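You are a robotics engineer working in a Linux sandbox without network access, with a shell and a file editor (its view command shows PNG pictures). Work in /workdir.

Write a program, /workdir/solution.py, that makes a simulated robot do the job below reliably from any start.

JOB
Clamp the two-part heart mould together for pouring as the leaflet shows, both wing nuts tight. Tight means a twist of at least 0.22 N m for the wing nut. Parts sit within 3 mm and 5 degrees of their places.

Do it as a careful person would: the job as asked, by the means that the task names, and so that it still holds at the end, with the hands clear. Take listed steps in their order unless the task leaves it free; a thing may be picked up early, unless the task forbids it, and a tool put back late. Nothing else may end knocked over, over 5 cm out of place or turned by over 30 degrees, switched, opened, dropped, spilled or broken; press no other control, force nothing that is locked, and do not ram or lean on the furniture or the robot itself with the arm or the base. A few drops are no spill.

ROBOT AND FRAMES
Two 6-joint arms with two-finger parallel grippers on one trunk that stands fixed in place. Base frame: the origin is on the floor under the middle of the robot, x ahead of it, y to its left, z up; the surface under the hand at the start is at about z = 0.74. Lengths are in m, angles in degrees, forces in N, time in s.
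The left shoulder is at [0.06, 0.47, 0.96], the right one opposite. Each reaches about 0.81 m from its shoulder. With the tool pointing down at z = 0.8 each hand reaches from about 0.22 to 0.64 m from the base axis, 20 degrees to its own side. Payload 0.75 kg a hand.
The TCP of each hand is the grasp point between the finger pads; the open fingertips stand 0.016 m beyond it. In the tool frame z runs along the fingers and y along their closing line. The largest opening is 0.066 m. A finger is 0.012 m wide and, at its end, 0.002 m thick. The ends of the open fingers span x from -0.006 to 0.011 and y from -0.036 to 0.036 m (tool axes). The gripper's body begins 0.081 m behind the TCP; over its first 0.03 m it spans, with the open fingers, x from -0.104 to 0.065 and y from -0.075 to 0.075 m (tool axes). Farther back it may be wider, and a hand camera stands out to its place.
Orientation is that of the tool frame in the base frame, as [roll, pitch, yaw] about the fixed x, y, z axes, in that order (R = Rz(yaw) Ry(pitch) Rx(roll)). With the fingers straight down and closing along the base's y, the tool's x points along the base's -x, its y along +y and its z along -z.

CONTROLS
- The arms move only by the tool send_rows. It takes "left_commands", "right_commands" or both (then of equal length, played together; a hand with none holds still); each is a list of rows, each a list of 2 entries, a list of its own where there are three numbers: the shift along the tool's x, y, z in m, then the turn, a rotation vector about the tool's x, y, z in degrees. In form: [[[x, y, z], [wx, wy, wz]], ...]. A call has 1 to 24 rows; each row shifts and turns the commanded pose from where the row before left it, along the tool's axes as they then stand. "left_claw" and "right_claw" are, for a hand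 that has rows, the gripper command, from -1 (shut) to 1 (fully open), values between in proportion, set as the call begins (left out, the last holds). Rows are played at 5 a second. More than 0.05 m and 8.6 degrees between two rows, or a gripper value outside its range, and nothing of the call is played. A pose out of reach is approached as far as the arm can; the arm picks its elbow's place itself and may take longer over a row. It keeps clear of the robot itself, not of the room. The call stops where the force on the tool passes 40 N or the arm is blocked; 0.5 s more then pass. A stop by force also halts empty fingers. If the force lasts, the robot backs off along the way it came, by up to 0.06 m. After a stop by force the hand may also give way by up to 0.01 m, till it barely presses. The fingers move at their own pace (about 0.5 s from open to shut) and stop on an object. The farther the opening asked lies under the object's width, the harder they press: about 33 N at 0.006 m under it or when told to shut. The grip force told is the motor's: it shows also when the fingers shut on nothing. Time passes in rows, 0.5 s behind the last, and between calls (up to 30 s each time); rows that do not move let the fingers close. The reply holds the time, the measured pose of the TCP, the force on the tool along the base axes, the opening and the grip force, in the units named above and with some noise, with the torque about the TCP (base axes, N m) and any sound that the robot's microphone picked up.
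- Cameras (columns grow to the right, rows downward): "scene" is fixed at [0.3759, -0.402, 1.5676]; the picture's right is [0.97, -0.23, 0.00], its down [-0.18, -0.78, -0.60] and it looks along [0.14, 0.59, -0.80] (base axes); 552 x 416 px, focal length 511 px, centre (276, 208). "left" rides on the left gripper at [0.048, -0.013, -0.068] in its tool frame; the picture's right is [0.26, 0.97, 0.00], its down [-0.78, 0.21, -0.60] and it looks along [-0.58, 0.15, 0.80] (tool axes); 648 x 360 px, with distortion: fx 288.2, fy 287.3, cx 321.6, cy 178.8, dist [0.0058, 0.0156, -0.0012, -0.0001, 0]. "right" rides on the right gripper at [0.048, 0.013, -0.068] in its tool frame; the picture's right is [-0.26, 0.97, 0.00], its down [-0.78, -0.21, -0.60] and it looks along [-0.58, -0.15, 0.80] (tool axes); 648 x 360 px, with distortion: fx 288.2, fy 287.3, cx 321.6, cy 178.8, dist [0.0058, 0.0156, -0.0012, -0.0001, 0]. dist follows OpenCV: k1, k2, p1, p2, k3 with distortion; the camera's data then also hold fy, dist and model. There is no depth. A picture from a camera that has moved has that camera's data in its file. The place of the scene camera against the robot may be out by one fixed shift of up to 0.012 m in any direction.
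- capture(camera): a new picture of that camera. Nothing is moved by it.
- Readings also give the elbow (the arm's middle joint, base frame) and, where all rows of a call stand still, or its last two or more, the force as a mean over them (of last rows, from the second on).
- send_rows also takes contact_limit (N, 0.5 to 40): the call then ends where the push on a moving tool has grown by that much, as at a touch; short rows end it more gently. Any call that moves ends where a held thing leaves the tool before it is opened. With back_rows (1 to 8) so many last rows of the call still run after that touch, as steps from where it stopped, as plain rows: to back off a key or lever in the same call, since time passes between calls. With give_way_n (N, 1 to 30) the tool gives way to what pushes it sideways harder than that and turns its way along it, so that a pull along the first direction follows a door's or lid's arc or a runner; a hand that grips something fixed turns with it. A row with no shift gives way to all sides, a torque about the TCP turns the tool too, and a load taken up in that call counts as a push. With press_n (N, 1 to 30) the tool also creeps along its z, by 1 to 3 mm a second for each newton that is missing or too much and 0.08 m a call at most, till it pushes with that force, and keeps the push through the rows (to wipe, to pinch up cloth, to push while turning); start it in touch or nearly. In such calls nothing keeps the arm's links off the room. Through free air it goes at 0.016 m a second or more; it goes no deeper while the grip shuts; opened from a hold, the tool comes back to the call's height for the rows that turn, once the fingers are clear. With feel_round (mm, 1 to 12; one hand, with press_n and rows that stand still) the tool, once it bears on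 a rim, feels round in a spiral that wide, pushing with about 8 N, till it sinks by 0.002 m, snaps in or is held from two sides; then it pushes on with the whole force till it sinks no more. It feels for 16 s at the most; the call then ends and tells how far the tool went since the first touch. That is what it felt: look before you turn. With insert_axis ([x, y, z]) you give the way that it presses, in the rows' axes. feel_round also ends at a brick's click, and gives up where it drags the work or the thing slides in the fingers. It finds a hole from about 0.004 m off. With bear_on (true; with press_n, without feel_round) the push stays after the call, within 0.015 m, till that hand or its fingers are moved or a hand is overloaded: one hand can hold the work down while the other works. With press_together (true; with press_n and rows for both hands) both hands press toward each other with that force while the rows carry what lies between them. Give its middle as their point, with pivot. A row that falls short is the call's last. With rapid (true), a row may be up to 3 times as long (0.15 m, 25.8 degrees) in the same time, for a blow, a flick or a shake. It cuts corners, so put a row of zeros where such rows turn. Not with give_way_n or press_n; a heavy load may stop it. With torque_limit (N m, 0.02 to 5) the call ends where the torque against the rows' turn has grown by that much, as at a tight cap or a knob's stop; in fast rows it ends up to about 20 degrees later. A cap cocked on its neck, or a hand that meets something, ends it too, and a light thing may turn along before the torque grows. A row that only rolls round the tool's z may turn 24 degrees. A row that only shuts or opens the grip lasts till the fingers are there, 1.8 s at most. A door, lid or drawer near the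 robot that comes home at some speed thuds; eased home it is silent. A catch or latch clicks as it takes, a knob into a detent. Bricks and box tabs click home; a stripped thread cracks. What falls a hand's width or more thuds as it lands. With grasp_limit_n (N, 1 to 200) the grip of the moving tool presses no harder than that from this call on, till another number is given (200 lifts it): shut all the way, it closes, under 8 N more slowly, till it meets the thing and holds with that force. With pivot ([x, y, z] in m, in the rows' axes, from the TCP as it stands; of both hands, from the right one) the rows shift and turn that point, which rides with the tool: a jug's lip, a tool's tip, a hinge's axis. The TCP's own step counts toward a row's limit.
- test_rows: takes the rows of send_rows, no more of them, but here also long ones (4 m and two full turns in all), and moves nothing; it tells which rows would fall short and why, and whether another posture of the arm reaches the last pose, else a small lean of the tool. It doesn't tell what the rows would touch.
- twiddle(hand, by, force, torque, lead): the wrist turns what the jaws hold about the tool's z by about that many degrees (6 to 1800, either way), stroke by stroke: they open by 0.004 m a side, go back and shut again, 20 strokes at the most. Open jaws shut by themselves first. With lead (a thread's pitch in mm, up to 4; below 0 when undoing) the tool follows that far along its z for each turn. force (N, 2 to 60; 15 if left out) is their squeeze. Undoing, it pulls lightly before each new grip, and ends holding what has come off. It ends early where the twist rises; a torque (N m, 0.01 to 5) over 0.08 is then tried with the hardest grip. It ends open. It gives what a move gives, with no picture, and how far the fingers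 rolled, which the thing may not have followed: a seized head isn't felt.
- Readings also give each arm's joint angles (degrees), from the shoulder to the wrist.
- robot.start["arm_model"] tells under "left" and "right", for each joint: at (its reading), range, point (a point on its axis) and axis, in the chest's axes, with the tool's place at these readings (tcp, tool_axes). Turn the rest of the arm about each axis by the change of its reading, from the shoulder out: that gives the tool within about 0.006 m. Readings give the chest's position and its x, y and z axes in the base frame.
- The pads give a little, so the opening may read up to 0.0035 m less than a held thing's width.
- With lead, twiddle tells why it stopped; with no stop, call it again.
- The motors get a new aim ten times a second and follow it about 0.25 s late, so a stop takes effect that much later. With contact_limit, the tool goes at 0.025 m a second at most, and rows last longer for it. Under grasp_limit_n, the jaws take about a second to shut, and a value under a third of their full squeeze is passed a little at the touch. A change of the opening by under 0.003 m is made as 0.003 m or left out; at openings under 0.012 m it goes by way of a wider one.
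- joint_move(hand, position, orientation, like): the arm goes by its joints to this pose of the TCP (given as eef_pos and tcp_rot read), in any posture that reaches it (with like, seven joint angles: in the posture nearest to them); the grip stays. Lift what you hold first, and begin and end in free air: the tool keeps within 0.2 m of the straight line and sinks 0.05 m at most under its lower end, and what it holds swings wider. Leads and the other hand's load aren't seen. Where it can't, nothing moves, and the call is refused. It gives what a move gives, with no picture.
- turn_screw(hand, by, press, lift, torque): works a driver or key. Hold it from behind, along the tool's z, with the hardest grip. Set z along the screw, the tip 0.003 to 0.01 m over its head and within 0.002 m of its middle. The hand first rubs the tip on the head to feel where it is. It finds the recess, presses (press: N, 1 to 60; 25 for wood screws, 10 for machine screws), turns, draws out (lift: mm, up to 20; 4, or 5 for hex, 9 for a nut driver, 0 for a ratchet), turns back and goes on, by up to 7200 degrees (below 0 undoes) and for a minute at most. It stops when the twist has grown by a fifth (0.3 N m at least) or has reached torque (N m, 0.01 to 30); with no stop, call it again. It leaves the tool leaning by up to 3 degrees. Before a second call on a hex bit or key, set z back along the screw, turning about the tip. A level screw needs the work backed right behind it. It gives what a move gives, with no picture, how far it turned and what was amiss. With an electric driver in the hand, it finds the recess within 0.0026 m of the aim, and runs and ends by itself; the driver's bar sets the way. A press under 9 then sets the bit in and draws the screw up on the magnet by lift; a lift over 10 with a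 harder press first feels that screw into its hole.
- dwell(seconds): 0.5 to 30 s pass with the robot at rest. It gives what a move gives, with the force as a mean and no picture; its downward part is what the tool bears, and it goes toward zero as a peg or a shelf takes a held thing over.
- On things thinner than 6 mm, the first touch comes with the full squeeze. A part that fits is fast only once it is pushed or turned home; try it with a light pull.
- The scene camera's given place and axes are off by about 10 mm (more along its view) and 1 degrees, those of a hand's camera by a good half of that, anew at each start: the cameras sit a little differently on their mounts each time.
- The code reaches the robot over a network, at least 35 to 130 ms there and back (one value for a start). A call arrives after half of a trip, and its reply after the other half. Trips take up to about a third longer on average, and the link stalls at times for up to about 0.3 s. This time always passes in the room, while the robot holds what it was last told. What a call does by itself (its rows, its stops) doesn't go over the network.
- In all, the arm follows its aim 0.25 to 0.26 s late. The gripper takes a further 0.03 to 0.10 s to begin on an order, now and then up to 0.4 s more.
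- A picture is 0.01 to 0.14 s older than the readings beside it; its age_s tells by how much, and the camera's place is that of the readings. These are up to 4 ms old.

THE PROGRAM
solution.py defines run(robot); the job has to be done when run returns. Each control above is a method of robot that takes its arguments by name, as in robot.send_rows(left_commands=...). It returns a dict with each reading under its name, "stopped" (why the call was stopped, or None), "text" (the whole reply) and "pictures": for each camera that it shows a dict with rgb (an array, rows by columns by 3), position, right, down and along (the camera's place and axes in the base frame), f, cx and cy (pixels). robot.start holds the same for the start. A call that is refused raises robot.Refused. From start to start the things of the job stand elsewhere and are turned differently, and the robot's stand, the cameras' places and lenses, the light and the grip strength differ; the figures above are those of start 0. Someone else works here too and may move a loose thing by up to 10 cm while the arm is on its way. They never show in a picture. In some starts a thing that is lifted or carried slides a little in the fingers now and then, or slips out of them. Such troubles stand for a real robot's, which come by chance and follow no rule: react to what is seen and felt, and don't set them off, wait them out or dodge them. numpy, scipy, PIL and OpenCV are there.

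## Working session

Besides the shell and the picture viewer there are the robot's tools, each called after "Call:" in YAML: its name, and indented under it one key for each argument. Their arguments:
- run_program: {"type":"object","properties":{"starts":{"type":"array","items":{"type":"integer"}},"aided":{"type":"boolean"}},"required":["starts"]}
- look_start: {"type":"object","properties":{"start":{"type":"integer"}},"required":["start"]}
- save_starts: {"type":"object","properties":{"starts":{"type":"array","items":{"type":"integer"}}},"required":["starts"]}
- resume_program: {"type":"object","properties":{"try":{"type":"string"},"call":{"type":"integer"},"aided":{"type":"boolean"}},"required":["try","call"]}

Start 0 reads:
t: 0.0
left_eef_pos: [0.3641, 0.2039, 1.0392]
left_tcp_rot: [179.6, -0.7, 179.8]
left_contact_force: [-0.1, -0.3, 0.1]
left_ft_torque: [0.0, 0.02, -0.01]
left_grip_width: 0.066
left_grip_force: 0.0
left_joint angles: [41.1, 9.3, 0.0, 82.2, 0.2, 89.4, 40.9]
left_elbow: [0.1409, 0.4, 1.247]
right_eef_pos: [0.3316, -0.1186, 0.9959]
right_tcp_rot: [-179.3, -0.5, -179.8]
right_contact_force: [-0.9, 0.8, 0.2]
right_ft_torque: [0.0, -0.01, -0.03]
right_grip_width: 0.066
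right_grip_force: 0.0
right_joint angles: [52.3, 17.9, 0.0, 78.2, 0.0, 84.8, 52.0]
right_elbow: [0.151, -0.352, 1.227]
chest position: [-0.0002, -0.0, 0.9602]
chest axes: [[1.0, 0.0, 0.0], [0.0, 1.0, 0.0], [0.0, 0.0, 1.0]]
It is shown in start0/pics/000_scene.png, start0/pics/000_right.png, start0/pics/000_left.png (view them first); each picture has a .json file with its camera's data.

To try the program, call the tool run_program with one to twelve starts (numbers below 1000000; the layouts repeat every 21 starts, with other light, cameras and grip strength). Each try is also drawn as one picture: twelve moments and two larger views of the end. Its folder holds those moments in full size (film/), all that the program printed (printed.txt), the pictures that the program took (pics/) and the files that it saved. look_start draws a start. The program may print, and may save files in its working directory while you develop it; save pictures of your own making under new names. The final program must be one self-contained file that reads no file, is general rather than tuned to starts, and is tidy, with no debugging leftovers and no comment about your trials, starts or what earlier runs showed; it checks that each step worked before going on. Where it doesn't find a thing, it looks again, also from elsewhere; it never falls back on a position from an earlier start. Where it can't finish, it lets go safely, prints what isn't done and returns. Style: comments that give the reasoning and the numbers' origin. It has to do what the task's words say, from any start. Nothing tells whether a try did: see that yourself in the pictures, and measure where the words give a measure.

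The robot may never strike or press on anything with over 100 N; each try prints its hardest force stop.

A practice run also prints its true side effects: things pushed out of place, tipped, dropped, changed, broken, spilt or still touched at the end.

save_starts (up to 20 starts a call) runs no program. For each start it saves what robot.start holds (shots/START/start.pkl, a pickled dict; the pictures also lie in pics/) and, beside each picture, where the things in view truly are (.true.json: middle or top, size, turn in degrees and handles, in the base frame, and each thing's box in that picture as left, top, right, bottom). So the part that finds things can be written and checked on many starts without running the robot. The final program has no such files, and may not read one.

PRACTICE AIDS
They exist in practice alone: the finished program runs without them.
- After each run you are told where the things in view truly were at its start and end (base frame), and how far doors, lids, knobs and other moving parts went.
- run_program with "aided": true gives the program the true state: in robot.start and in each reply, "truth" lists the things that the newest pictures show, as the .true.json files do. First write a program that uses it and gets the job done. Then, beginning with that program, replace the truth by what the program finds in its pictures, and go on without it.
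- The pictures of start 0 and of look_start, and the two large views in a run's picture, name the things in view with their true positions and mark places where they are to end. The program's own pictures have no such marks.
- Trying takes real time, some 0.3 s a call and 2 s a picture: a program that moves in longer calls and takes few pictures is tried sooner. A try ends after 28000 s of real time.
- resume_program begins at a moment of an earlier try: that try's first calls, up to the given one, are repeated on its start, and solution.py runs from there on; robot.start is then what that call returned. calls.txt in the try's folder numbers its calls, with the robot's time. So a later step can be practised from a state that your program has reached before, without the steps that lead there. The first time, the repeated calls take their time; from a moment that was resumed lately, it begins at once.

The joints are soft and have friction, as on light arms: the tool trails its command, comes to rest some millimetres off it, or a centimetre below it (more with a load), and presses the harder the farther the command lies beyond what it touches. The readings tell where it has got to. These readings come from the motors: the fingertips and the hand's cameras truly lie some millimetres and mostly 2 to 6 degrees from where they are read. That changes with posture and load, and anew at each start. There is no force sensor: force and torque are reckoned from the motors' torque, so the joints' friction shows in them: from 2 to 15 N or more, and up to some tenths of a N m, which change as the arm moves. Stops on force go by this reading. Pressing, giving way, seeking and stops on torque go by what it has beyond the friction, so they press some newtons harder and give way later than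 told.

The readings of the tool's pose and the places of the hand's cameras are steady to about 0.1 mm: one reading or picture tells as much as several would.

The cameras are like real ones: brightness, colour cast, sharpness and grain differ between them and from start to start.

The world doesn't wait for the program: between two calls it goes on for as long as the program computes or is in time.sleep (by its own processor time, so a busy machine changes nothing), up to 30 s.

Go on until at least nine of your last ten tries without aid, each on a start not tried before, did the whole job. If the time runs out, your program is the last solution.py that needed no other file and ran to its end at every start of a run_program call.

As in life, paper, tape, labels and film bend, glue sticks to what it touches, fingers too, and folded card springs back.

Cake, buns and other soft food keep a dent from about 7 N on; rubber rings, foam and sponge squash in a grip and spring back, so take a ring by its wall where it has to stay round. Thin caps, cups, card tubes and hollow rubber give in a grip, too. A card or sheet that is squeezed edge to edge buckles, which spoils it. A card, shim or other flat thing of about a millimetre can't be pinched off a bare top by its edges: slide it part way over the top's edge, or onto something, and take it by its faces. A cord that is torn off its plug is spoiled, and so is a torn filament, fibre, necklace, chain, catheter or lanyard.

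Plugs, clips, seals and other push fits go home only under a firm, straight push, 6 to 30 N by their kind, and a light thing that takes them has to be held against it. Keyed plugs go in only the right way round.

```bash
cd /workdir && ls -laR . | head -60 && for f in start0/pics/*.json; do echo $f; cat $f; echo; done
```

```text
.:
total 16
drwxr-xr-x  4 agent agent 4096 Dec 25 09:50 .
drwxr-xr-x 22 root  root  4096 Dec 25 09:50 ..
drwxr-xr-x  2 agent agent 4096 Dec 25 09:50 pics
drwxr-xr-x  3 agent agent 4096 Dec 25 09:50 start0

./pics:
total 8
drwxr-xr-x 2 agent agent 4096 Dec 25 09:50 .
drwxr-xr-x 4 agent agent 4096 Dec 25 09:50 ..

./start0:
total 12
drwxr-xr-x 3 agent agent 4096 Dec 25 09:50 .
drwxr-xr-x 4 agent agent 4096 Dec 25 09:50 ..
drwxr-xr-x 2 agent agent 4096 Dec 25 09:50 pics

./start0/pics:
total 1036
drwxr-xr-x 2 agent agent   4096 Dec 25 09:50 .
drwxr-xr-x 3 agent agent   4096 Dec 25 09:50 ..
-rw-r--r-- 1 agent agent    276 Jan  1  1970 000_left.json
-rw-r--r-- 1 agent agent 363775 Jan  1  1970 000_left.png
-rw-r--r-- 1 agent agent    279 Jan  1  1970 000_right.json
-rw-r--r-- 1 agent agent 312586 Jan  1  1970 000_right.png
-rw-r--r-- 1 agent agent    197 Jan  1  1970 000_scene.json
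-rw-r--r-- 1 agent agent 360237 Jan  1  1970 000_scene.png
start0/pics/000_left.json
{"position": [0.3175, 0.1919, 1.1069], "right": [-0.2535, 0.9672, 0.0116], "down": [0.7835, 0.1982, 0.589], "along": [0.5674, 0.1583, -0.8081], "f": 288.2, "cx": 321.6, "cy": 178.8, "fy": 287.3, "dist": [0.0058, 0.0156, -0.0012, -0.0001, 0], "model": "radial", "age_s": 0.097}
start0/pics/000_right.json
{"position": [0.2851, -0.1062, 1.0636], "right": [0.2517, 0.9677, -0.0132], "down": [0.7819, -0.1953, 0.592], "along": [0.5703, -0.1593, -0.8059], "f": 288.2, "cx": 321.6, "cy": 178.8, "fy": 287.3, "dist": [0.0058, 0.0156, -0.0012, -0.0001, 0], "model": "radial", "age_s": 0.096}
start0/pics/000_scene.json
{"position": [0.3759, -0.402, 1.5676], "right": [0.9744, -0.225, 0.0], "down": [-0.1798, -0.7787, -0.6011], "along": [0.1352, 0.5857, -0.7992], "f": 511.1, "cx": 276.0, "cy": 208.0, "age_s": 0.076}
```

View /workdir/start0/pics/000_scene.png

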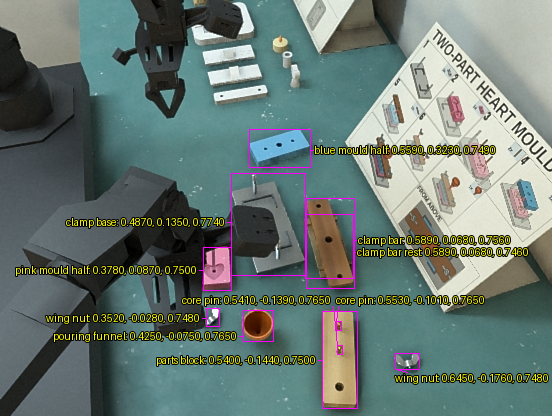

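View /workdir/start0/pics/000_right.png

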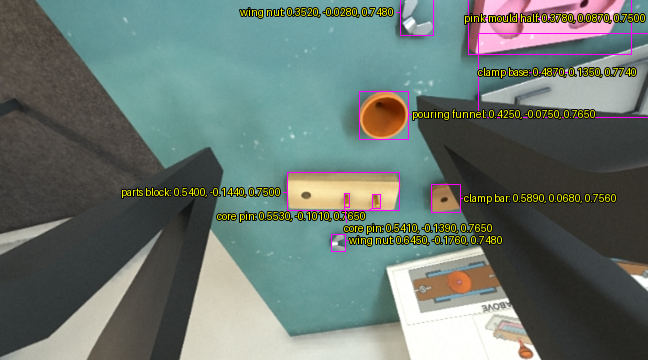

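View /workdir/start0/pics/000_left.png

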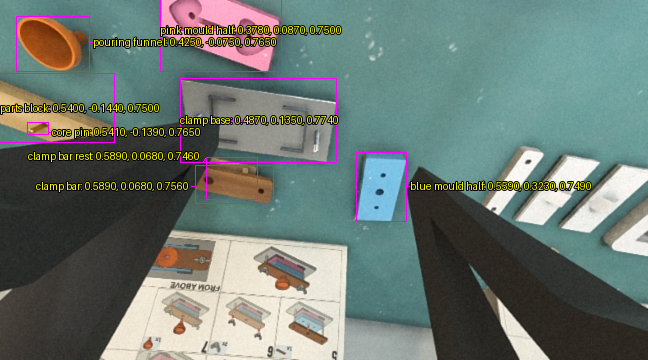

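Call:
save_starts:
  starts: [0,1,2,3,4,5,6,7,8,9,10,11,12,13,14,15,16,17,18,19]

```text
shots/0: start.pkl, pics/000_scene.true.json, pics/000_right.true.json, pics/000_left.true.json
shots/1: start.pkl, pics/000_scene.true.json, pics/000_right.true.json, pics/000_left.true.json
shots/2: start.pkl, pics/000_scene.true.json, pics/000_right.true.json, pics/000_left.true.json
shots/3: start.pkl, pics/000_scene.true.json, pics/000_right.true.json, pics/000_left.true.json
shots/4: start.pkl, pics/000_scene.true.json, pics/000_right.true.json, pics/000_left.true.json
shots/5: start.pkl, pics/000_scene.true.json, pics/000_right.true.json, pics/000_left.true.json
shots/6: start.pkl, pics/000_scene.true.json, pics/000_right.true.json, pics/000_left.true.json
shots/7: start.pkl, pics/000_scene.true.json, pics/000_right.true.json, pics/000_left.true.json
shots/8: start.pkl, pics/000_scene.true.json, pics/000_right.true.json, pics/000_left.true.json
shots/9: start.pkl, pics/000_scene.true.json, pics/000_right.true.json, pics/000_left.true.json
shots/10: start.pkl, pics/000_scene.true.json, pics/000_right.true.json, pics/000_left.true.json
shots/11: start.pkl, pics/000_scene.true.json, pics/000_right.true.json, pics/000_left.true.json
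shots/12: start.pkl, pics/000_scene.true.json, pics/000_right.true.json, pics/000_left.true.json
shots/13: start.pkl, pics/000_scene.true.json, pics/000_right.true.json, pics/000_left.true.json
shots/14: start.pkl, pics/000_scene.true.json, pics/000_right.true.json, pics/000_left.true.json
shots/15: start.pkl, pics/000_scene.true.json, pics/000_right.true.json, pics/000_left.true.json
shots/16: start.pkl, pics/000_scene.true.json, pics/000_right.true.json, pics/000_left.true.json
shots/17: start.pkl, pics/000_scene.true.json, pics/000_right.true.json, pics/000_left.true.json
shots/18: start.pkl, pics/000_scene.true.json, pics/000_right.true.json, pics/000_left.true.json
shots/19: start.pkl, pics/000_scene.true.json, pics/000_right.true.json, pics/000_left.true.json
```

```bash
cd /workdir && nproc && free -g && python3 -c "
import sys,numpy,scipy,cv2,PIL;print(sys.version,numpy.__version__,scipy.__version__,cv2.__version__,PIL.__version__)"; pip list 2>/dev/null | head -60
```

```text
2
               total        used        free      shared  buff/cache   available
Mem:               3           0           3           0           0           3
Swap:              0           0           0
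3.13.15 (main, Aug  5 2026, 12:25:43) [GCC 15.3.0] 2.3.5 1.16.1 4.12.0 12.3.0
```

Call:
save_starts:
  starts: [20]

```text
shots/20: start.pkl, pics/000_scene.true.json, pics/000_right.true.json, pics/000_left.true.json
```

```bash
cd /workdir && ls shots/0 shots/0/pics; cat shots/0/pics/000_scene.true.json; echo; python3 -c "
import pickle
s=pickle.load(open('shots/0/start.pkl','rb'))
for k,v in s.items():
    if k=='pictures':
        for c,p in v.items(): print(c,{a:(b if a!='rgb' else b.shape) for a,b in p.items()})
    else: print(k,v)
"
```

```text
shots/0:
pics
start.pkl

shots/0/pics:
000_left.json
000_left.png
000_left.true.json
000_right.json
000_right.png
000_right.true.json
000_scene.json
000_scene.png
000_scene.true.json
{"time_s": 0.0, "things": [{"name": "clamp base", "centre": [0.487, 0.135, 0.774], "size": [0.194, 0.09, 0.069], "yaw": -87.0, "tilt": 0, "foot_top_z": [0.74, 0.809], "box": [231, 173, 305, 275]}, {"name": "pink mould half", "centre": [0.378, 0.087, 0.75], "size": [0.118, 0.056, 0.02], "yaw": 82.0, "tilt": 0, "foot_top_z": [0.74, 0.76], "box": [203, 247, 231, 290]}, {"name": "core pin", "centre": [0.553, -0.101, 0.765], "size": [0.006, 0.006, 0.034], "yaw": -107.0, "tilt": 0, "foot_top_z": [0.748, 0.782], "box": [336, 321, 341, 330]}, {"name": "core pin", "centre": [0.541, -0.139, 0.765], "size": [0.006, 0.006, 0.034], "yaw": -107.0, "tilt": 0, "foot_top_z": [0.748, 0.782], "box": [337, 345, 342, 354]}, {"name": "blue mould half", "centre": [0.559, 0.323, 0.749], "size": [0.118, 0.056, 0.018], "yaw": 8.0, "tilt": 0, "foot_top_z": [0.74, 0.758], "box": [249, 129, 310, 167]}, {"name": "clamp bar", "centre": [0.589, 0.068, 0.756], "size": [0.188, 0.044, 0.008], "yaw": -93.0, "tilt": 0, "foot_top_z": [0.752, 0.76], "box": [306, 198, 354, 288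]}, {"name": "pouring funnel", "centre": [0.425, -0.075, 0.765], "size": [0.048, 0.048, 0.05], "yaw": 125.0, "tilt": 0, "foot_top_z": [0.74, 0.79], "box": [243, 310, 273, 341]}, {"name": "wing nut", "centre": [0.352, -0.028, 0.748], "size": [0.039, 0.017, 0.021], "yaw": -154.0, "tilt": 90, "foot_top_z": [0.74, 0.757], "box": [206, 308, 219, 326]}, {"name": "wing nut", "centre": [0.645, -0.176, 0.748], "size": [0.039, 0.017, 0.021], "yaw": 172.0, "tilt": 90, "foot_top_z": [0.74, 0.757], "box": [395, 353, 419, 369]}, {"name": "parts block", "centre": [0.54, -0.144, 0.75], "size": [0.15, 0.05, 0.02], "yaw": -107.0, "tilt": 0, "foot_top_z": [0.74, 0.76], "box": [322, 311, 357, 408]}, {"name": "clamp bar rest", "centre": [0.589, 0.068, 0.746], "size": [0.13, 0.06, 0.012], "yaw": -93.0, "tilt": 0, "foot_top_z": [0.74, 0.752], "box": [305, 214, 353, 278]}]}
stopped None
text t: 0.0
left_eef_pos: [0.3641, 0.2039, 1.0392]
left_tcp_rot: [179.6, -0.7, 179.8]
left_contact_force: [-0.1, -0.3, 0.1]
left_ft_torque: [0.0, 0.02, -0.01]
left_grip_width: 0.066
left_grip_force: 0.0
left_joint angles: [41.1, 9.3, 0.0, 82.2, 0.2, 89.4, 40.9]
left_elbow: [0.1409, 0.4, 1.247]
right_eef_pos: [0.3316, -0.1186, 0.9959]
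right_tcp_rot: [-179.3, -0.5, -179.8]
right_contact_force: [-0.9, 0.8, 0.2]
right_ft_torque: [0.0, -0.01, -0.03]
right_grip_width: 0.066
right_grip_force: 0.0
right_joint angles: [52.3, 17.9, 0.0, 78.2, 0.0, 84.8, 52.0]
right_elbow: [0.151, -0.352, 1.227]
chest position: [-0.0002, -0.0, 0.9602]
chest axes: [[1.0, 0.0, 0.0], [0.0, 1.0, 0.0], [0.0, 0.0, 1.0]]
t 0.0
left_eef_pos [0.3641, 0.2039, 1.0392]
left_tcp_rot [179.6, -0.7, 179.8]
left_contact_force [-0.1, -0.3, 0.1]
left_ft_torque [0.0, 0.02, -0.01]
left_grip_width 0.066
left_grip_force 0.0
left_joint angles [41.1, 9.3, 0.0, 82.2, 0.2, 89.4, 40.9]
left_elbow [0.1409, 0.4, 1.247]
right_eef_pos [0.3316, -0.1186, 0.9959]
right_tcp_rot [-179.3, -0.5, -179.8]
right_contact_force [-0.9, 0.8, 0.2]
right_ft_torque [0.0, -0.01, -0.03]
right_grip_width 0.066
right_grip_force 0.0
right_joint angles [52.3, 17.9, 0.0, 78.2, 0.0, 84.8, 52.0]
right_elbow [0.151, -0.352, 1.227]
chest position [-0.0002, -0.0, 0.9602]
chest axes [[1.0, 0.0, 0.0], [0.0, 1.0, 0.0], [0.0, 0.0, 1.0]]
scene {'position': array([ 0.3759, -0.402 ,  1.5676]), 'right': array([ 0.9744, -0.225 ,  0.    ]), 'down': array([-0.1798, -0.7787, -0.6011]), 'along': array([ 0.1352,  0.5857, -0.7992]), 'f': 511.1, 'cx': 276.0, 'cy': 208.0, 'age_s': 0.076, 'rgb': (416, 552, 3)}
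right {'position': array([ 0.2851, -0.1062,  1.0636]), 'right': array([ 0.2517,  0.9677, -0.0132]), 'down': array([ 0.7819, -0.1953,  0.592 ]), 'along': array([ 0.5703, -0.1593, -0.8059]), 'f': 288.2, 'cx': 321.6, 'cy': 178.8, 'fy': 287.3, 'dist': array([ 0.0058,  0.0156, -0.0012, -0.0001,  0.    ]), 'model': 'radial', 'age_s': 0.096, 'rgb': (360, 648, 3)}
left {'position': array([0.3175, 0.1919, 1.1069]), 'right': array([-0.2535,  0.9672,  0.0116]), 'down': array([0.7835, 0.1982, 0.589 ]), 'along': array([ 0.5674,  0.1583, -0.8081]), 'f': 288.2, 'cx': 321.6, 'cy': 178.8, 'fy': 287.3, 'dist': array([ 0.0058,  0.0156, -0.0012, -0.0001,  0.    ]), 'model': 'radial', 'age_s': 0.097, 'rgb': (360, 648, 3)}
arm_model {'left': {'at': [41.12, 9.26, 0.0, 82.18, 0.16, 89.4, 40.89], 'range': [[-175.0, 175.0], [-104.0, 70.0], [0.0, 0.0], [2.0, 178.0], [-175.0, 175.0], [-105.0, 126.0], [-175.0, 175.0]], 'point': [[0.06, 0.47, -0.048], [0.06, 0.47, 0.0], [0.06, 0.47, 0.0], [0.1407, 0.3996, 0.2865], [0.2913, 0.2681, 0.2815], [0.3666, 0.2024, 0.2789], [0.3652, 0.2032, 0.1742]], 'axis': [[0.0, 0.0, -1.0], [0.6576, 0.7534, 0.0], [0.0, 0.0, 0.0], [0.6576, 0.7534, 0.0], [-0.7531, 0.6574, 0.0252], [0.6575, 0.7534, -0.0028], [0.013, -0.0076, 0.9999]], 'slides': [False, False, False, False, False, False, False], 'tcp': [0.3641, 0.2039, 0.0792], 'tool_axes': [[-0.9999, 0.0031, 0.0122], [0.0032, 1.0, 0.0075], [-0.0122, 0.0076, -0.9999]]}, 'right': {'at': [52.28, 17.88, 0.0, 78.18, 0.0, 84.85, 52.02], 'range': [[-175.0, 175.0], [-104.0, 70.0], [0.0, 0.0], [2.0, 178.0], [-175.0, 175.0], [-105.0, 126.0], [-175.0, 175.0]], 'point': [[0.06, -0.47, -0.048], [0.06, -0.47, 0.0], [0.06, -0.47, 0.0], [0.151, -0.3523, 0.2672], [0.2727, -0.195, 0.2461], [0.3335, -0.1164, 0.2356], [0.3325, -0.1177, 0.1309]],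 'axis': [[0.0, 0.0, 1.0], [-0.791, 0.6118, 0.0], [0.0, 0.0, 0.0], [-0.791, 0.6118, 0.0], [0.6084, 0.7866, -0.1055], [-0.791, 0.6118, 0.0], [-0.0096, -0.0125, -0.9999]], 'slides': [False, False, False, False, False, False, False], 'tcp': [0.3317, -0.1188, 0.0359], 'tool_axes': [[-1.0, -0.0037, 0.0088], [-0.0038, 0.9999, -0.0124], [-0.0088, -0.0125, -0.9999]]}}
```

```bash
cd /workdir && mkdir -p dev view && cat > dev/montage.py <<'E'
import sys,cv2,numpy as np
def montage(files,out,cols=3,scale=1.0,labels=None):
    ims=[cv2.imread(f) if isinstance(f,str) else f for f in files]
    ims=[cv2.resize(i,None,fx=scale,fy=scale,interpolation=cv2.INTER_CUBIC if scale>1 else cv2.INTER_AREA) for i in ims]
    h=max(i.shape[0] for i in ims);w=max(i.shape[1] for i in ims)
    rows=(len(ims)+cols-1)//cols
    M=np.zeros((rows*h,cols*w,3),np.uint8)
    for k,i in enumerate(ims):
        y,x=k//cols*h,k%cols*w
        M[y:y+i.shape[0],x:x+i.shape[1]]=i
        if labels: cv2.putText(M,str(labels[k]),(x+4,y+16),0,0.55,(0,255,255),2)
    cv2.imwrite(out,M)
E
python3 -c "
import sys;sys.path.insert(0,'dev')
from montage import *
montage([f'shots/{i}/pics/000_scene.png' for i in range(12)],'view/m1.png',3,1,list(range(12)))
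montage([f'shots/{i}/pics/000_scene.png' for i in range(12,21)],'view/m2.png',3,1,list(range(12,21)))
"
python3 - <<'E'
import json
for i in range(21):
    T={}
    for c in ['scene','left','right']:
        for t in json.load(open(f'/workdir/shots/{i}/pics/000_{c}.true.json'))['things']:
            T[(t['name'],tuple(t['centre']))]=t
    print(i,'; '.join(f"{k[0]} {t['centre'][0]:.3f},{t['centre'][1]:.3f},{t['centre'][2]:.3f} y{t['yaw']:.0f} t{t['tilt']}" for k,t in sorted(T.items())))
    if i<4: print({k[0]:t['size'] for k,t in T.items()})
E
```

```text
0 blue mould half 0.559,0.323,0.749 y8 t0; clamp bar 0.589,0.068,0.756 y-93 t0; clamp bar rest 0.589,0.068,0.746 y-93 t0; clamp base 0.487,0.135,0.774 y-87 t0; core pin 0.541,-0.139,0.765 y-107 t0; core pin 0.553,-0.101,0.765 y-107 t0; parts block 0.540,-0.144,0.750 y-107 t0; pink mould half 0.378,0.087,0.750 y82 t0; pouring funnel 0.425,-0.075,0.765 y125 t0; wing nut 0.352,-0.028,0.748 y-154 t90; wing nut 0.645,-0.176,0.748 y172 t90
{'clamp base': [0.194, 0.09, 0.069], 'pink mould half': [0.118, 0.056, 0.02], 'core pin': [0.006, 0.006, 0.034], 'blue mould half': [0.118, 0.056, 0.018], 'clamp bar': [0.188, 0.044, 0.008], 'pouring funnel': [0.048, 0.048, 0.05], 'wing nut': [0.039, 0.017, 0.021], 'parts block': [0.15, 0.05, 0.02], 'clamp bar rest': [0.13, 0.06, 0.012]}
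1 blue mould half 0.567,0.227,0.749 y-99 t0; clamp bar 0.617,-0.018,0.756 y-66 t0; clamp bar rest 0.617,-0.018,0.746 y-66 t0; clamp base 0.341,0.020,0.774 y141 t0; cottage ridge beam 0.514,0.360,0.746 y-90 t0; parts block 0.533,-0.208,0.750 y-126 t0; pink mould half 0.339,0.224,0.750 y92 t0; pouring funnel 0.512,-0.371,0.765 y27 t0; wing nut 0.298,-0.332,0.748 y161 t90; wing nut 0.522,0.123,0.748 y12 t90
{'clamp base': [0.194, 0.09, 0.069], 'pink mould half': [0.118, 0.056, 0.02], 'blue mould half': [0.118, 0.056, 0.018], 'clamp bar': [0.188, 0.044, 0.008], 'pouring funnel': [0.048, 0.048, 0.05], 'wing nut': [0.039, 0.017, 0.021], 'clamp bar rest': [0.13, 0.06, 0.012], 'parts block': [0.15, 0.05, 0.02], 'cottage ridge beam': [0.028, 0.124, 0.013]}
2 blue mould half 0.608,0.273,0.749 y77 t0; clamp bar 0.577,0.028,0.756 y-116 t0; clamp bar rest 0.577,0.028,0.746 y-116 t0; clamp base 0.436,-0.011,0.774 y83 t0; core pin 0.578,-0.160,0.765 y-91 t0; core pin 0.579,-0.120,0.765 y-91 t0; pink mould half 0.456,0.248,0.750 y79 t0; pouring funnel 0.441,-0.223,0.765 y131 t0; wing nut 0.284,-0.036,0.748 y-170 t90; wing nut 0.503,-0.336,0.748 y156 t90
{'clamp base': [0.194, 0.09, 0.069], 'pink mould half': [0.118, 0.056, 0.02], 'core pin': [0.006, 0.006, 0.034], 'blue mould half': [0.118, 0.056, 0.018], 'clamp bar': [0.188, 0.044, 0.008], 'pouring funnel': [0.048, 0.048, 0.05], 'wing nut': [0.039, 0.017, 0.021], 'clamp bar rest': [0.13, 0.06, 0.012]}
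3 blue mould half 0.631,0.205,0.749 y-57 t0; clamp bar 0.639,-0.150,0.756 y-100 t0; clamp base 0.517,-0.010,0.774 y-98 t0; core pin 0.521,-0.242,0.765 y-100 t0; core pin 0.527,-0.202,0.765 y-100 t0; cottage ridge beam 0.514,0.310,0.746 y-90 t0; parts block 0.520,-0.247,0.750 y-100 t0; pink mould half 0.462,0.203,0.750 y-45 t0; pouring funnel 0.409,-0.296,0.765 y-106 t0; wing nut 0.347,-0.038,0.748 y-55 t90; wing nut 0.349,-0.163,0.748 y63 t90
{'clamp base': [0.194, 0.09, 0.069], 'pink mould half': [0.118, 0.056, 0.02], 'core pin': [0.006, 0.006, 0.034], 'blue mould half': [0.118, 0.056, 0.018], 'clamp bar': [0.188, 0.044, 0.008], 'pouring funnel': [0.048, 0.048, 0.05], 'wing nut': [0.039, 0.017, 0.021], 'parts block': [0.15, 0.05, 0.02], 'cottage ridge beam': [0.028, 0.124, 0.013]}
4 blue mould half 0.576,0.112,0.749 y131 t0; clamp bar 0.622,-0.165,0.756 y-81 t0; clamp bar rest 0.622,-0.165,0.746 y-81 t0; clamp base 0.362,-0.111,0.774 y174 t0; cottage ridge beam 0.514,0.310,0.746 y-90 t0; parts block 0.518,-0.265,0.750 y-77 t0; pink mould half 0.449,0.196,0.750 y-87 t0; pouring funnel 0.389,-0.241,0.765 y-139 t0; wing nut 0.430,0.020,0.748 y6 t90; wing nut 0.513,-0.383,0.748 y-99 t90
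5 blue mould half 0.446,0.295,0.749 y67 t0; clamp bar 0.594,0.045,0.756 y-93 t0; clamp bar rest 0.594,0.045,0.746 y-93 t0; clamp base 0.404,0.005,0.774 y32 t0; core pin 0.554,-0.183,0.765 y-102 t0; core pin 0.562,-0.143,0.765 y-102 t0; parts block 0.553,-0.188,0.750 y-102 t0; pink mould half 0.317,0.217,0.750 y80 t0; pouring funnel 0.289,-0.246,0.765 y37 t0; wing nut 0.570,-0.324,0.748 y21 t90; wing nut 0.635,-0.105,0.748 y95 t90
6 blue mould half 0.528,0.208,0.749 y13 t0; clamp bar 0.585,0.039,0.756 y-60 t0; clamp bar rest 0.585,0.039,0.746 y-60 t0; clamp base 0.408,-0.009,0.774 y-117 t0; core pin 0.572,-0.175,0.765 y-91 t0; core pin 0.572,-0.135,0.765 y-91 t0; parts block 0.572,-0.180,0.750 y-91 t0; pink mould half 0.388,0.301,0.750 y177 t0; pouring funnel 0.651,-0.238,0.765 y-10 t0; wing nut 0.441,-0.268,0.748 y30 t90; wing nut 0.466,-0.212,0.748 y143 t90
7 blue mould half 0.595,0.164,0.749 y116 t0; clamp bar 0.623,-0.094,0.756 y-124 t0; clamp bar rest 0.623,-0.094,0.746 y-124 t0; clamp base 0.418,-0.045,0.774 y-172 t0; core pin 0.579,-0.277,0.765 y-90 t0; core pin 0.579,-0.237,0.765 y-90 t0; cottage ridge beam 0.514,0.311,0.746 y-90 t0; cottage roof slab 0.514,0.383,0.754 y90 t0; parts block 0.579,-0.282,0.750 y-90 t0; pink mould half 0.370,0.135,0.750 y-149 t0; pouring funnel 0.430,-0.352,0.765 y59 t0; wing nut 0.443,-0.162,0.748 y-89 t90; wing nut 0.657,-0.341,0.748 y27 t90
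8 blue mould half 0.578,0.226,0.749 y20 t0; clamp bar 0.601,0.069,0.756 y-94 t0; clamp bar rest 0.601,0.069,0.746 y-94 t0; clamp base 0.426,-0.039,0.774 y154 t0; core pin 0.579,-0.177,0.765 y-90 t0; core pin 0.579,-0.137,0.765 y-90 t0; parts block 0.579,-0.182,0.750 y-90 t0; pink mould half 0.415,0.115,0.750 y166 t0; pouring funnel 0.330,-0.248,0.765 y82 t0; wing nut 0.507,-0.243,0.748 y73 t90; wing nut 0.656,-0.195,0.748 y-44 t90
9 blue mould half 0.622,0.274,0.749 y-175 t0; clamp bar 0.533,0.120,0.756 y-88 t0; clamp bar rest 0.533,0.120,0.746 y-88 t0; clamp base 0.366,-0.091,0.774 y55 t0; core pin 0.582,-0.113,0.765 y-93 t0; core pin 0.584,-0.073,0.765 y-93 t0; parts block 0.582,-0.118,0.750 y-93 t0; pink mould half 0.451,0.281,0.750 y9 t0; pouring funnel 0.511,-0.255,0.765 y106 t0; wing nut 0.369,0.172,0.748 y20 t90; wing nut 0.506,-0.022,0.748 y-4 t90
10 blue mould half 0.561,0.213,0.749 y-141 t0; clamp bar 0.541,0.026,0.756 y-116 t0; clamp bar rest 0.541,0.026,0.746 y-116 t0; clamp base 0.335,0.020,0.774 y94 t0; core pin 0.563,-0.148,0.765 y-86 t0; core pin 0.566,-0.188,0.765 y-86 t0; cottage ridge beam 0.514,0.410,0.746 y-90 t0; parts block 0.566,-0.193,0.750 y-86 t0; pink mould half 0.392,0.240,0.750 y77 t0; pouring funnel 0.665,-0.174,0.765 y-120 t0; wing nut 0.376,-0.150,0.748 y73 t90; wing nut 0.463,-0.233,0.748 y49 t90
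11 blue mould half 0.582,0.161,0.749 y-79 t0; clamp bar 0.640,-0.089,0.756 y-60 t0; clamp bar rest 0.640,-0.089,0.746 y-60 t0; clamp base 0.355,-0.049,0.774 y-2 t0; core pin 0.542,-0.273,0.765 y-108 t0; core pin 0.555,-0.235,0.765 y-108 t0; parts block 0.540,-0.277,0.750 y-108 t0; pink mould half 0.386,0.210,0.750 y-65 t0; pouring funnel 0.519,-0.097,0.765 y137 t0; wing nut 0.451,-0.277,0.748 y-62 t90; wing nut 0.680,-0.271,0.748 y127 t90
12 blue mould half 0.582,0.202,0.749 y55 t0; clamp bar 0.623,-0.040,0.756 y-89 t0; clamp bar rest 0.623,-0.040,0.746 y-89 t0; clamp base 0.444,0.001,0.774 y-10 t0; core pin 0.528,-0.299,0.765 y-89 t0; core pin 0.529,-0.339,0.765 y-89 t0; cottage ridge beam 0.514,0.310,0.746 y-90 t0; cottage roof slab 0.514,0.383,0.754 y90 t0; parts block 0.529,-0.344,0.750 y-89 t0; pink mould half 0.416,0.188,0.750 y6 t0; pouring funnel 0.423,-0.135,0.765 y-25 t0; wing nut 0.280,-0.255,0.748 y-139 t90; wing nut 0.558,-0.146,0.748 y2 t90
13 blue mould half 0.596,0.220,0.749 y99 t0; clamp bar 0.647,-0.066,0.756 y-75 t0; clamp base 0.514,0.022,0.774 y-102 t0; core pin 0.529,-0.233,0.765 y-87 t0; core pin 0.531,-0.273,0.765 y-87 t0; cottage ridge beam 0.514,0.360,0.746 y-90 t0; cottage roof slab 0.514,0.433,0.754 y90 t0; parts block 0.531,-0.278,0.750 y-87 t0; pink mould half 0.450,0.191,0.750 y10 t0; pouring funnel 0.365,-0.132,0.765 y170 t0; wing nut 0.451,-0.209,0.748 y173 t90; wing nut 0.599,-0.305,0.748 y-99 t90
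14 blue mould half 0.598,0.239,0.749 y85 t0; clamp bar 0.618,0.020,0.756 y-69 t0; clamp bar rest 0.618,0.020,0.746 y-69 t0; clamp base 0.429,0.015,0.774 y142 t0; core pin 0.629,-0.220,0.765 y-95 t0; core pin 0.633,-0.181,0.765 y-95 t0; cottage ridge beam 0.514,0.360,0.746 y-90 t0; pink mould half 0.439,0.228,0.750 y42 t0; pouring funnel 0.452,-0.275,0.765 y13 t0; wing nut 0.408,-0.173,0.748 y25 t90; wing nut 0.526,-0.221,0.748 y55 t90
15 blue mould half 0.579,0.089,0.749 y-156 t0; clamp bar 0.604,-0.076,0.756 y-87 t0; clamp bar rest 0.604,-0.076,0.746 y-87 t0; clamp base 0.363,-0.055,0.774 y-49 t0; core pin 0.634,-0.218,0.765 y-88 t0; core pin 0.635,-0.258,0.765 y-88 t0; cottage ridge beam 0.514,0.310,0.746 y-90 t0; parts block 0.635,-0.263,0.750 y-88 t0; pink mould half 0.449,0.139,0.750 y90 t0; pouring funnel 0.345,-0.281,0.765 y-82 t0; wing nut 0.501,-0.177,0.748 y-9 t90; wing nut 0.599,-0.395,0.748 y91 t90
16 blue mould half 0.558,0.266,0.749 y-139 t0; clamp bar 0.624,0.011,0.756 y-79 t0; clamp bar rest 0.624,0.011,0.746 y-79 t0; clamp base 0.431,-0.055,0.774 y174 t0; core pin 0.533,-0.214,0.765 y-89 t0; cottage ridge beam 0.514,0.360,0.746 y-90 t0; cottage roof slab 0.514,0.433,0.754 y90 t0; parts block 0.533,-0.219,0.750 y-89 t0; pink mould half 0.325,0.265,0.750 y-2 t0; pouring funnel 0.559,-0.353,0.765 y66 t0; wing nut 0.627,-0.181,0.748 y127 t90; wing nut 0.726,-0.240,0.748 y-56 t90
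17 blue mould half 0.680,0.208,0.749 y59 t0; clamp bar 0.652,-0.054,0.756 y-74 t0; clamp bar rest 0.652,-0.054,0.746 y-74 t0; clamp base 0.444,-0.038,0.774 y107 t0; core pin 0.689,-0.201,0.765 y-86 t0; core pin 0.691,-0.241,0.765 y-86 t0; cottage ridge beam 0.564,0.360,0.746 y-90 t0; parts block 0.692,-0.246,0.750 y-86 t0; pink mould half 0.428,0.147,0.750 y28 t0; pouring funnel 0.489,-0.223,0.765 y-154 t0; wing nut 0.410,-0.271,0.748 y93 t90; wing nut 0.415,-0.376,0.748 y61 t90
18 blue mould half 0.658,0.381,0.749 y11 t0; clamp bar 0.541,0.187,0.756 y-86 t0; clamp bar rest 0.541,0.187,0.746 y-86 t0; clamp base 0.371,0.219,0.774 y-163 t0; core pin 0.592,-0.046,0.765 y-82 t0; core pin 0.597,-0.085,0.765 y-82 t0; cottage chimney 0.649,0.597,0.756 y-90 t0; cottage ridge beam 0.514,0.510,0.746 y-90 t0; cottage roof heart 0.649,0.522,0.764 y-90 t0; cottage roof slab 0.514,0.583,0.754 y90 t0; cottage roof slab 0.514,0.662,0.754 y-90 t0; parts block 0.598,-0.090,0.750 y-82 t0; pink mould half 0.416,0.407,0.750 y-137 t0; pouring funnel 0.462,-0.154,0.765 y116 t0; wing nut 0.367,-0.062,0.748 y-170 t90; wing nut 0.478,0.112,0.748 y98 t90
19 blue mould half 0.492,0.172,0.749 y163 t0; clamp bar 0.626,-0.009,0.756 y-97 t0; clamp bar rest 0.626,-0.009,0.746 y-97 t0; clamp base 0.363,-0.120,0.774 y32 t0; core pin 0.616,-0.215,0.765 y-90 t0; core pin 0.617,-0.255,0.765 y-90 t0; cottage ridge beam 0.514,0.310,0.746 y-90 t0; parts block 0.617,-0.260,0.750 y-90 t0; pink mould half 0.316,0.070,0.750 y165 t0; pouring funnel 0.322,-0.256,0.765 y6 t0; wing nut 0.450,-0.365,0.748 y49 t90; wing nut 0.526,-0.276,0.748 y176 t90
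20 blue mould half 0.579,0.308,0.749 y138 t0; clamp bar 0.595,0.101,0.756 y-108 t0; clamp base 0.418,0.067,0.774 y60 t0; core pin 0.547,-0.145,0.765 y-97 t0; core pin 0.551,-0.105,0.765 y-97 t0; parts block 0.546,-0.150,0.750 y-97 t0; pink mould half 0.418,0.302,0.750 y-68 t0; pouring funnel 0.744,-0.299,0.765 y-36 t0; wing nut 0.410,-0.088,0.748 y-124 t90; wing nut 0.547,-0.263,0.748 y-151 t90
```

View /workdir/view/m1.png

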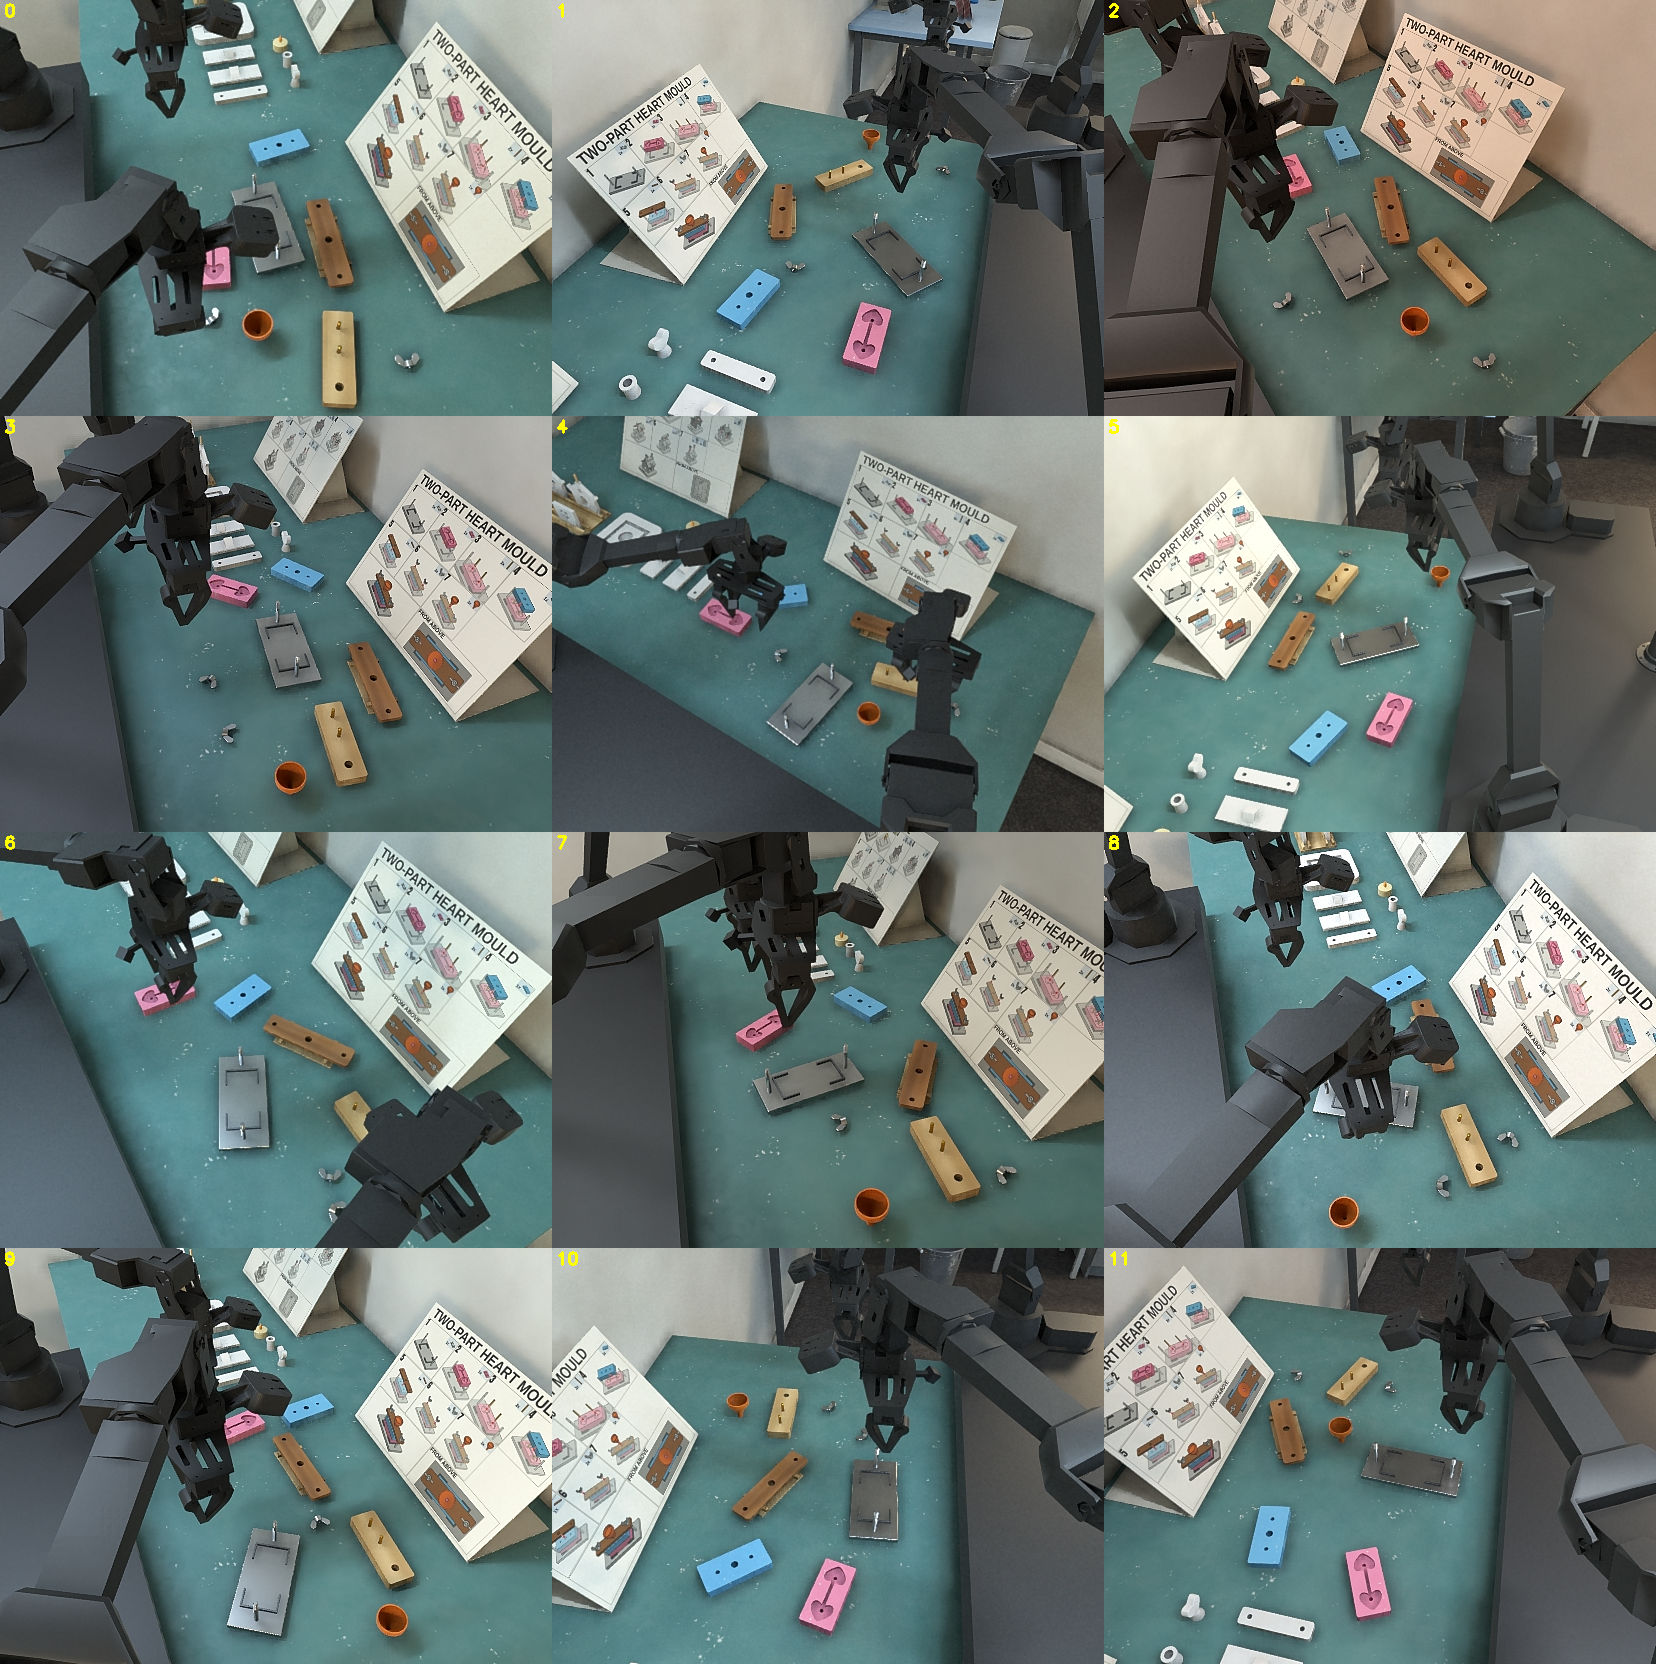

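View /workdir/view/m2.png

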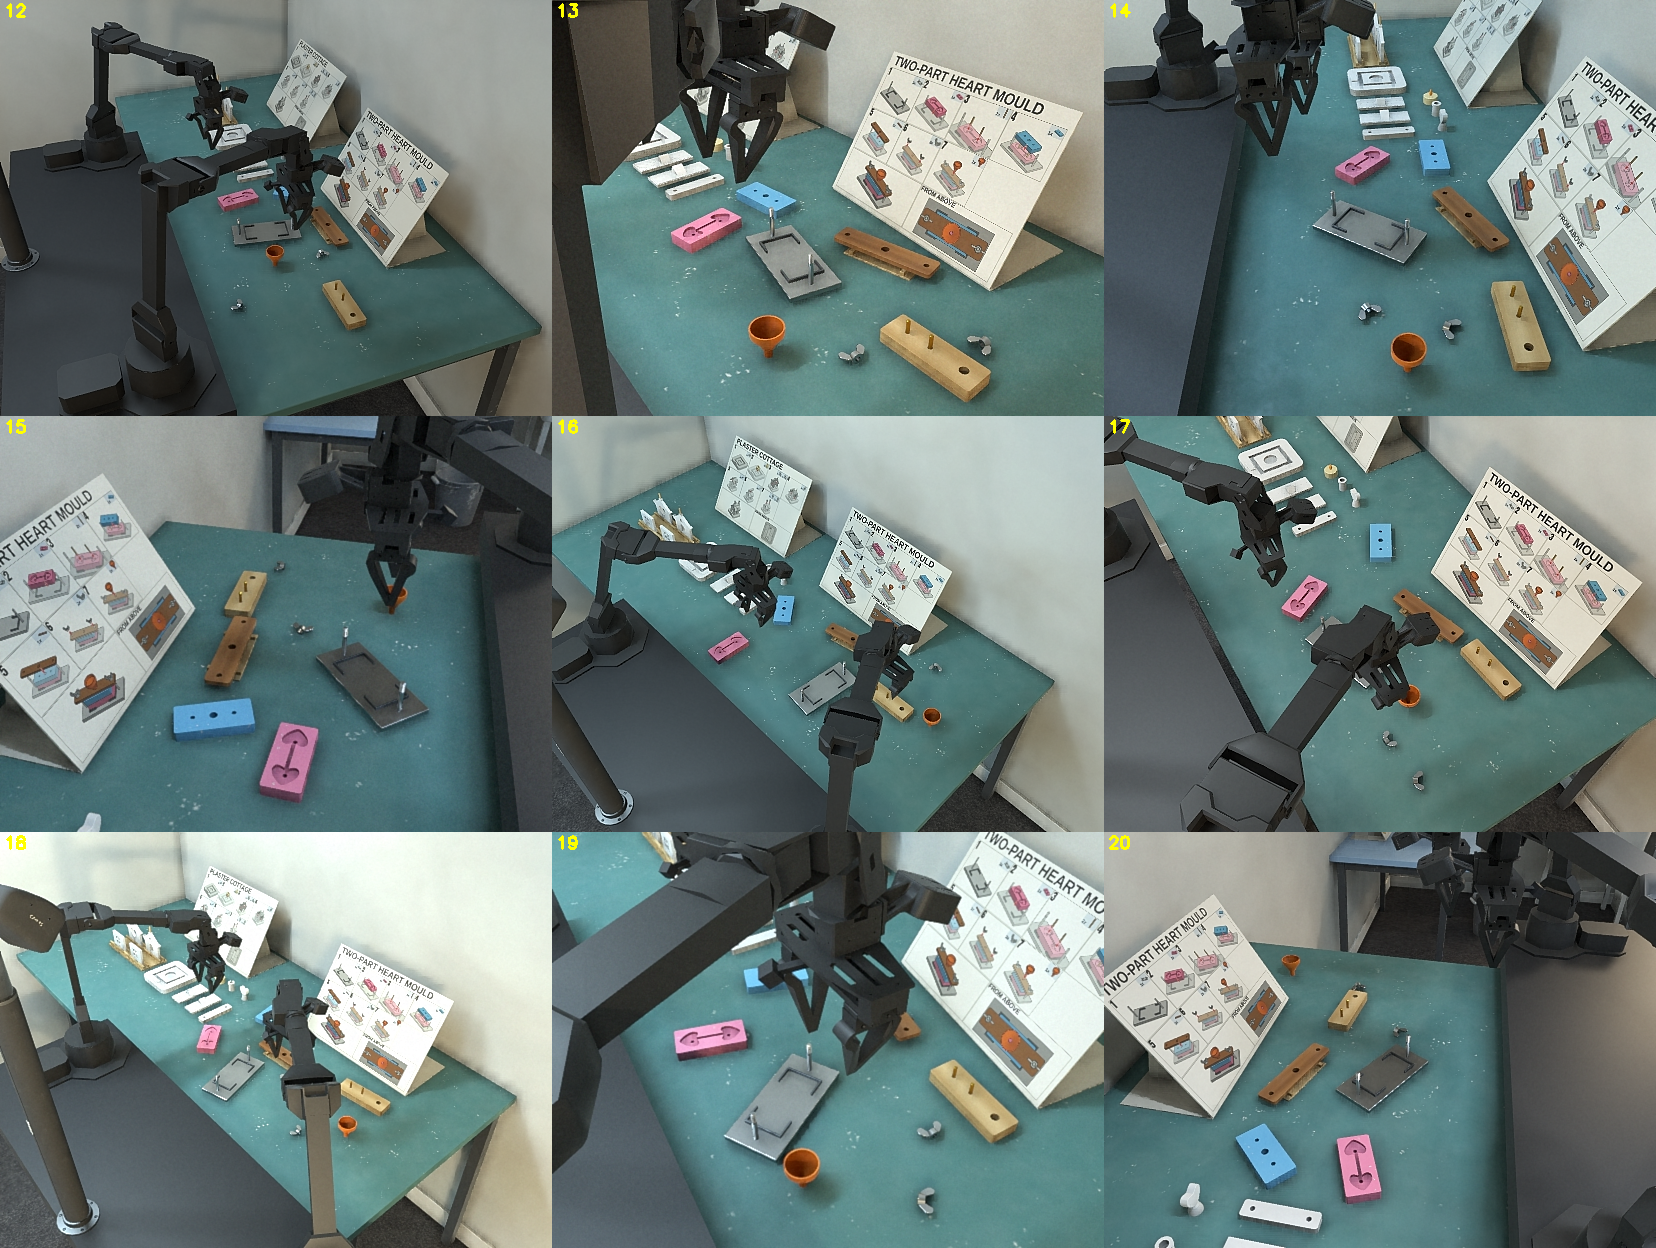

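Call:
look_start:
  start: 13

```text
t: 0.0
left_eef_pos: [0.3289, 0.1287, 1.0046]
left_tcp_rot: [179.3, -0.5, 179.8]
left_contact_force: [0.2, -0.1, 0.1]
left_ft_torque: [0.0, 0.01, 0.01]
left_grip_width: 0.066
left_grip_force: 0.0
left_joint angles: [51.8, 15.8, 0.0, 79.6, 0.0, 85.5, 51.5]
left_elbow: [0.1462, 0.3611, 1.232]
right_eef_pos: [0.3138, -0.1621, 1.065]
right_tcp_rot: [-179.3, -0.5, -179.8]
right_contact_force: [0.5, 0.2, -0.1]
right_ft_torque: [0.02, 0.03, 0.0]
right_grip_width: 0.066
right_grip_force: 0.0
right_joint angles: [50.5, 8.4, 0.0, 78.4, -0.1, 94.1, 50.3]
right_elbow: [0.1249, -0.391, 1.2481]
chest position: [-0.0001, 0.0002, 0.9598]
chest axes: [[1.0, 0.0, 0.0], [0.0, 1.0, 0.0], [0.0, 0.0, 1.0]]
pictures: runs/003_start13/pics/000_scene.png, runs/003_start13/pics/000_right.png, runs/003_start13/pics/000_left.png
```

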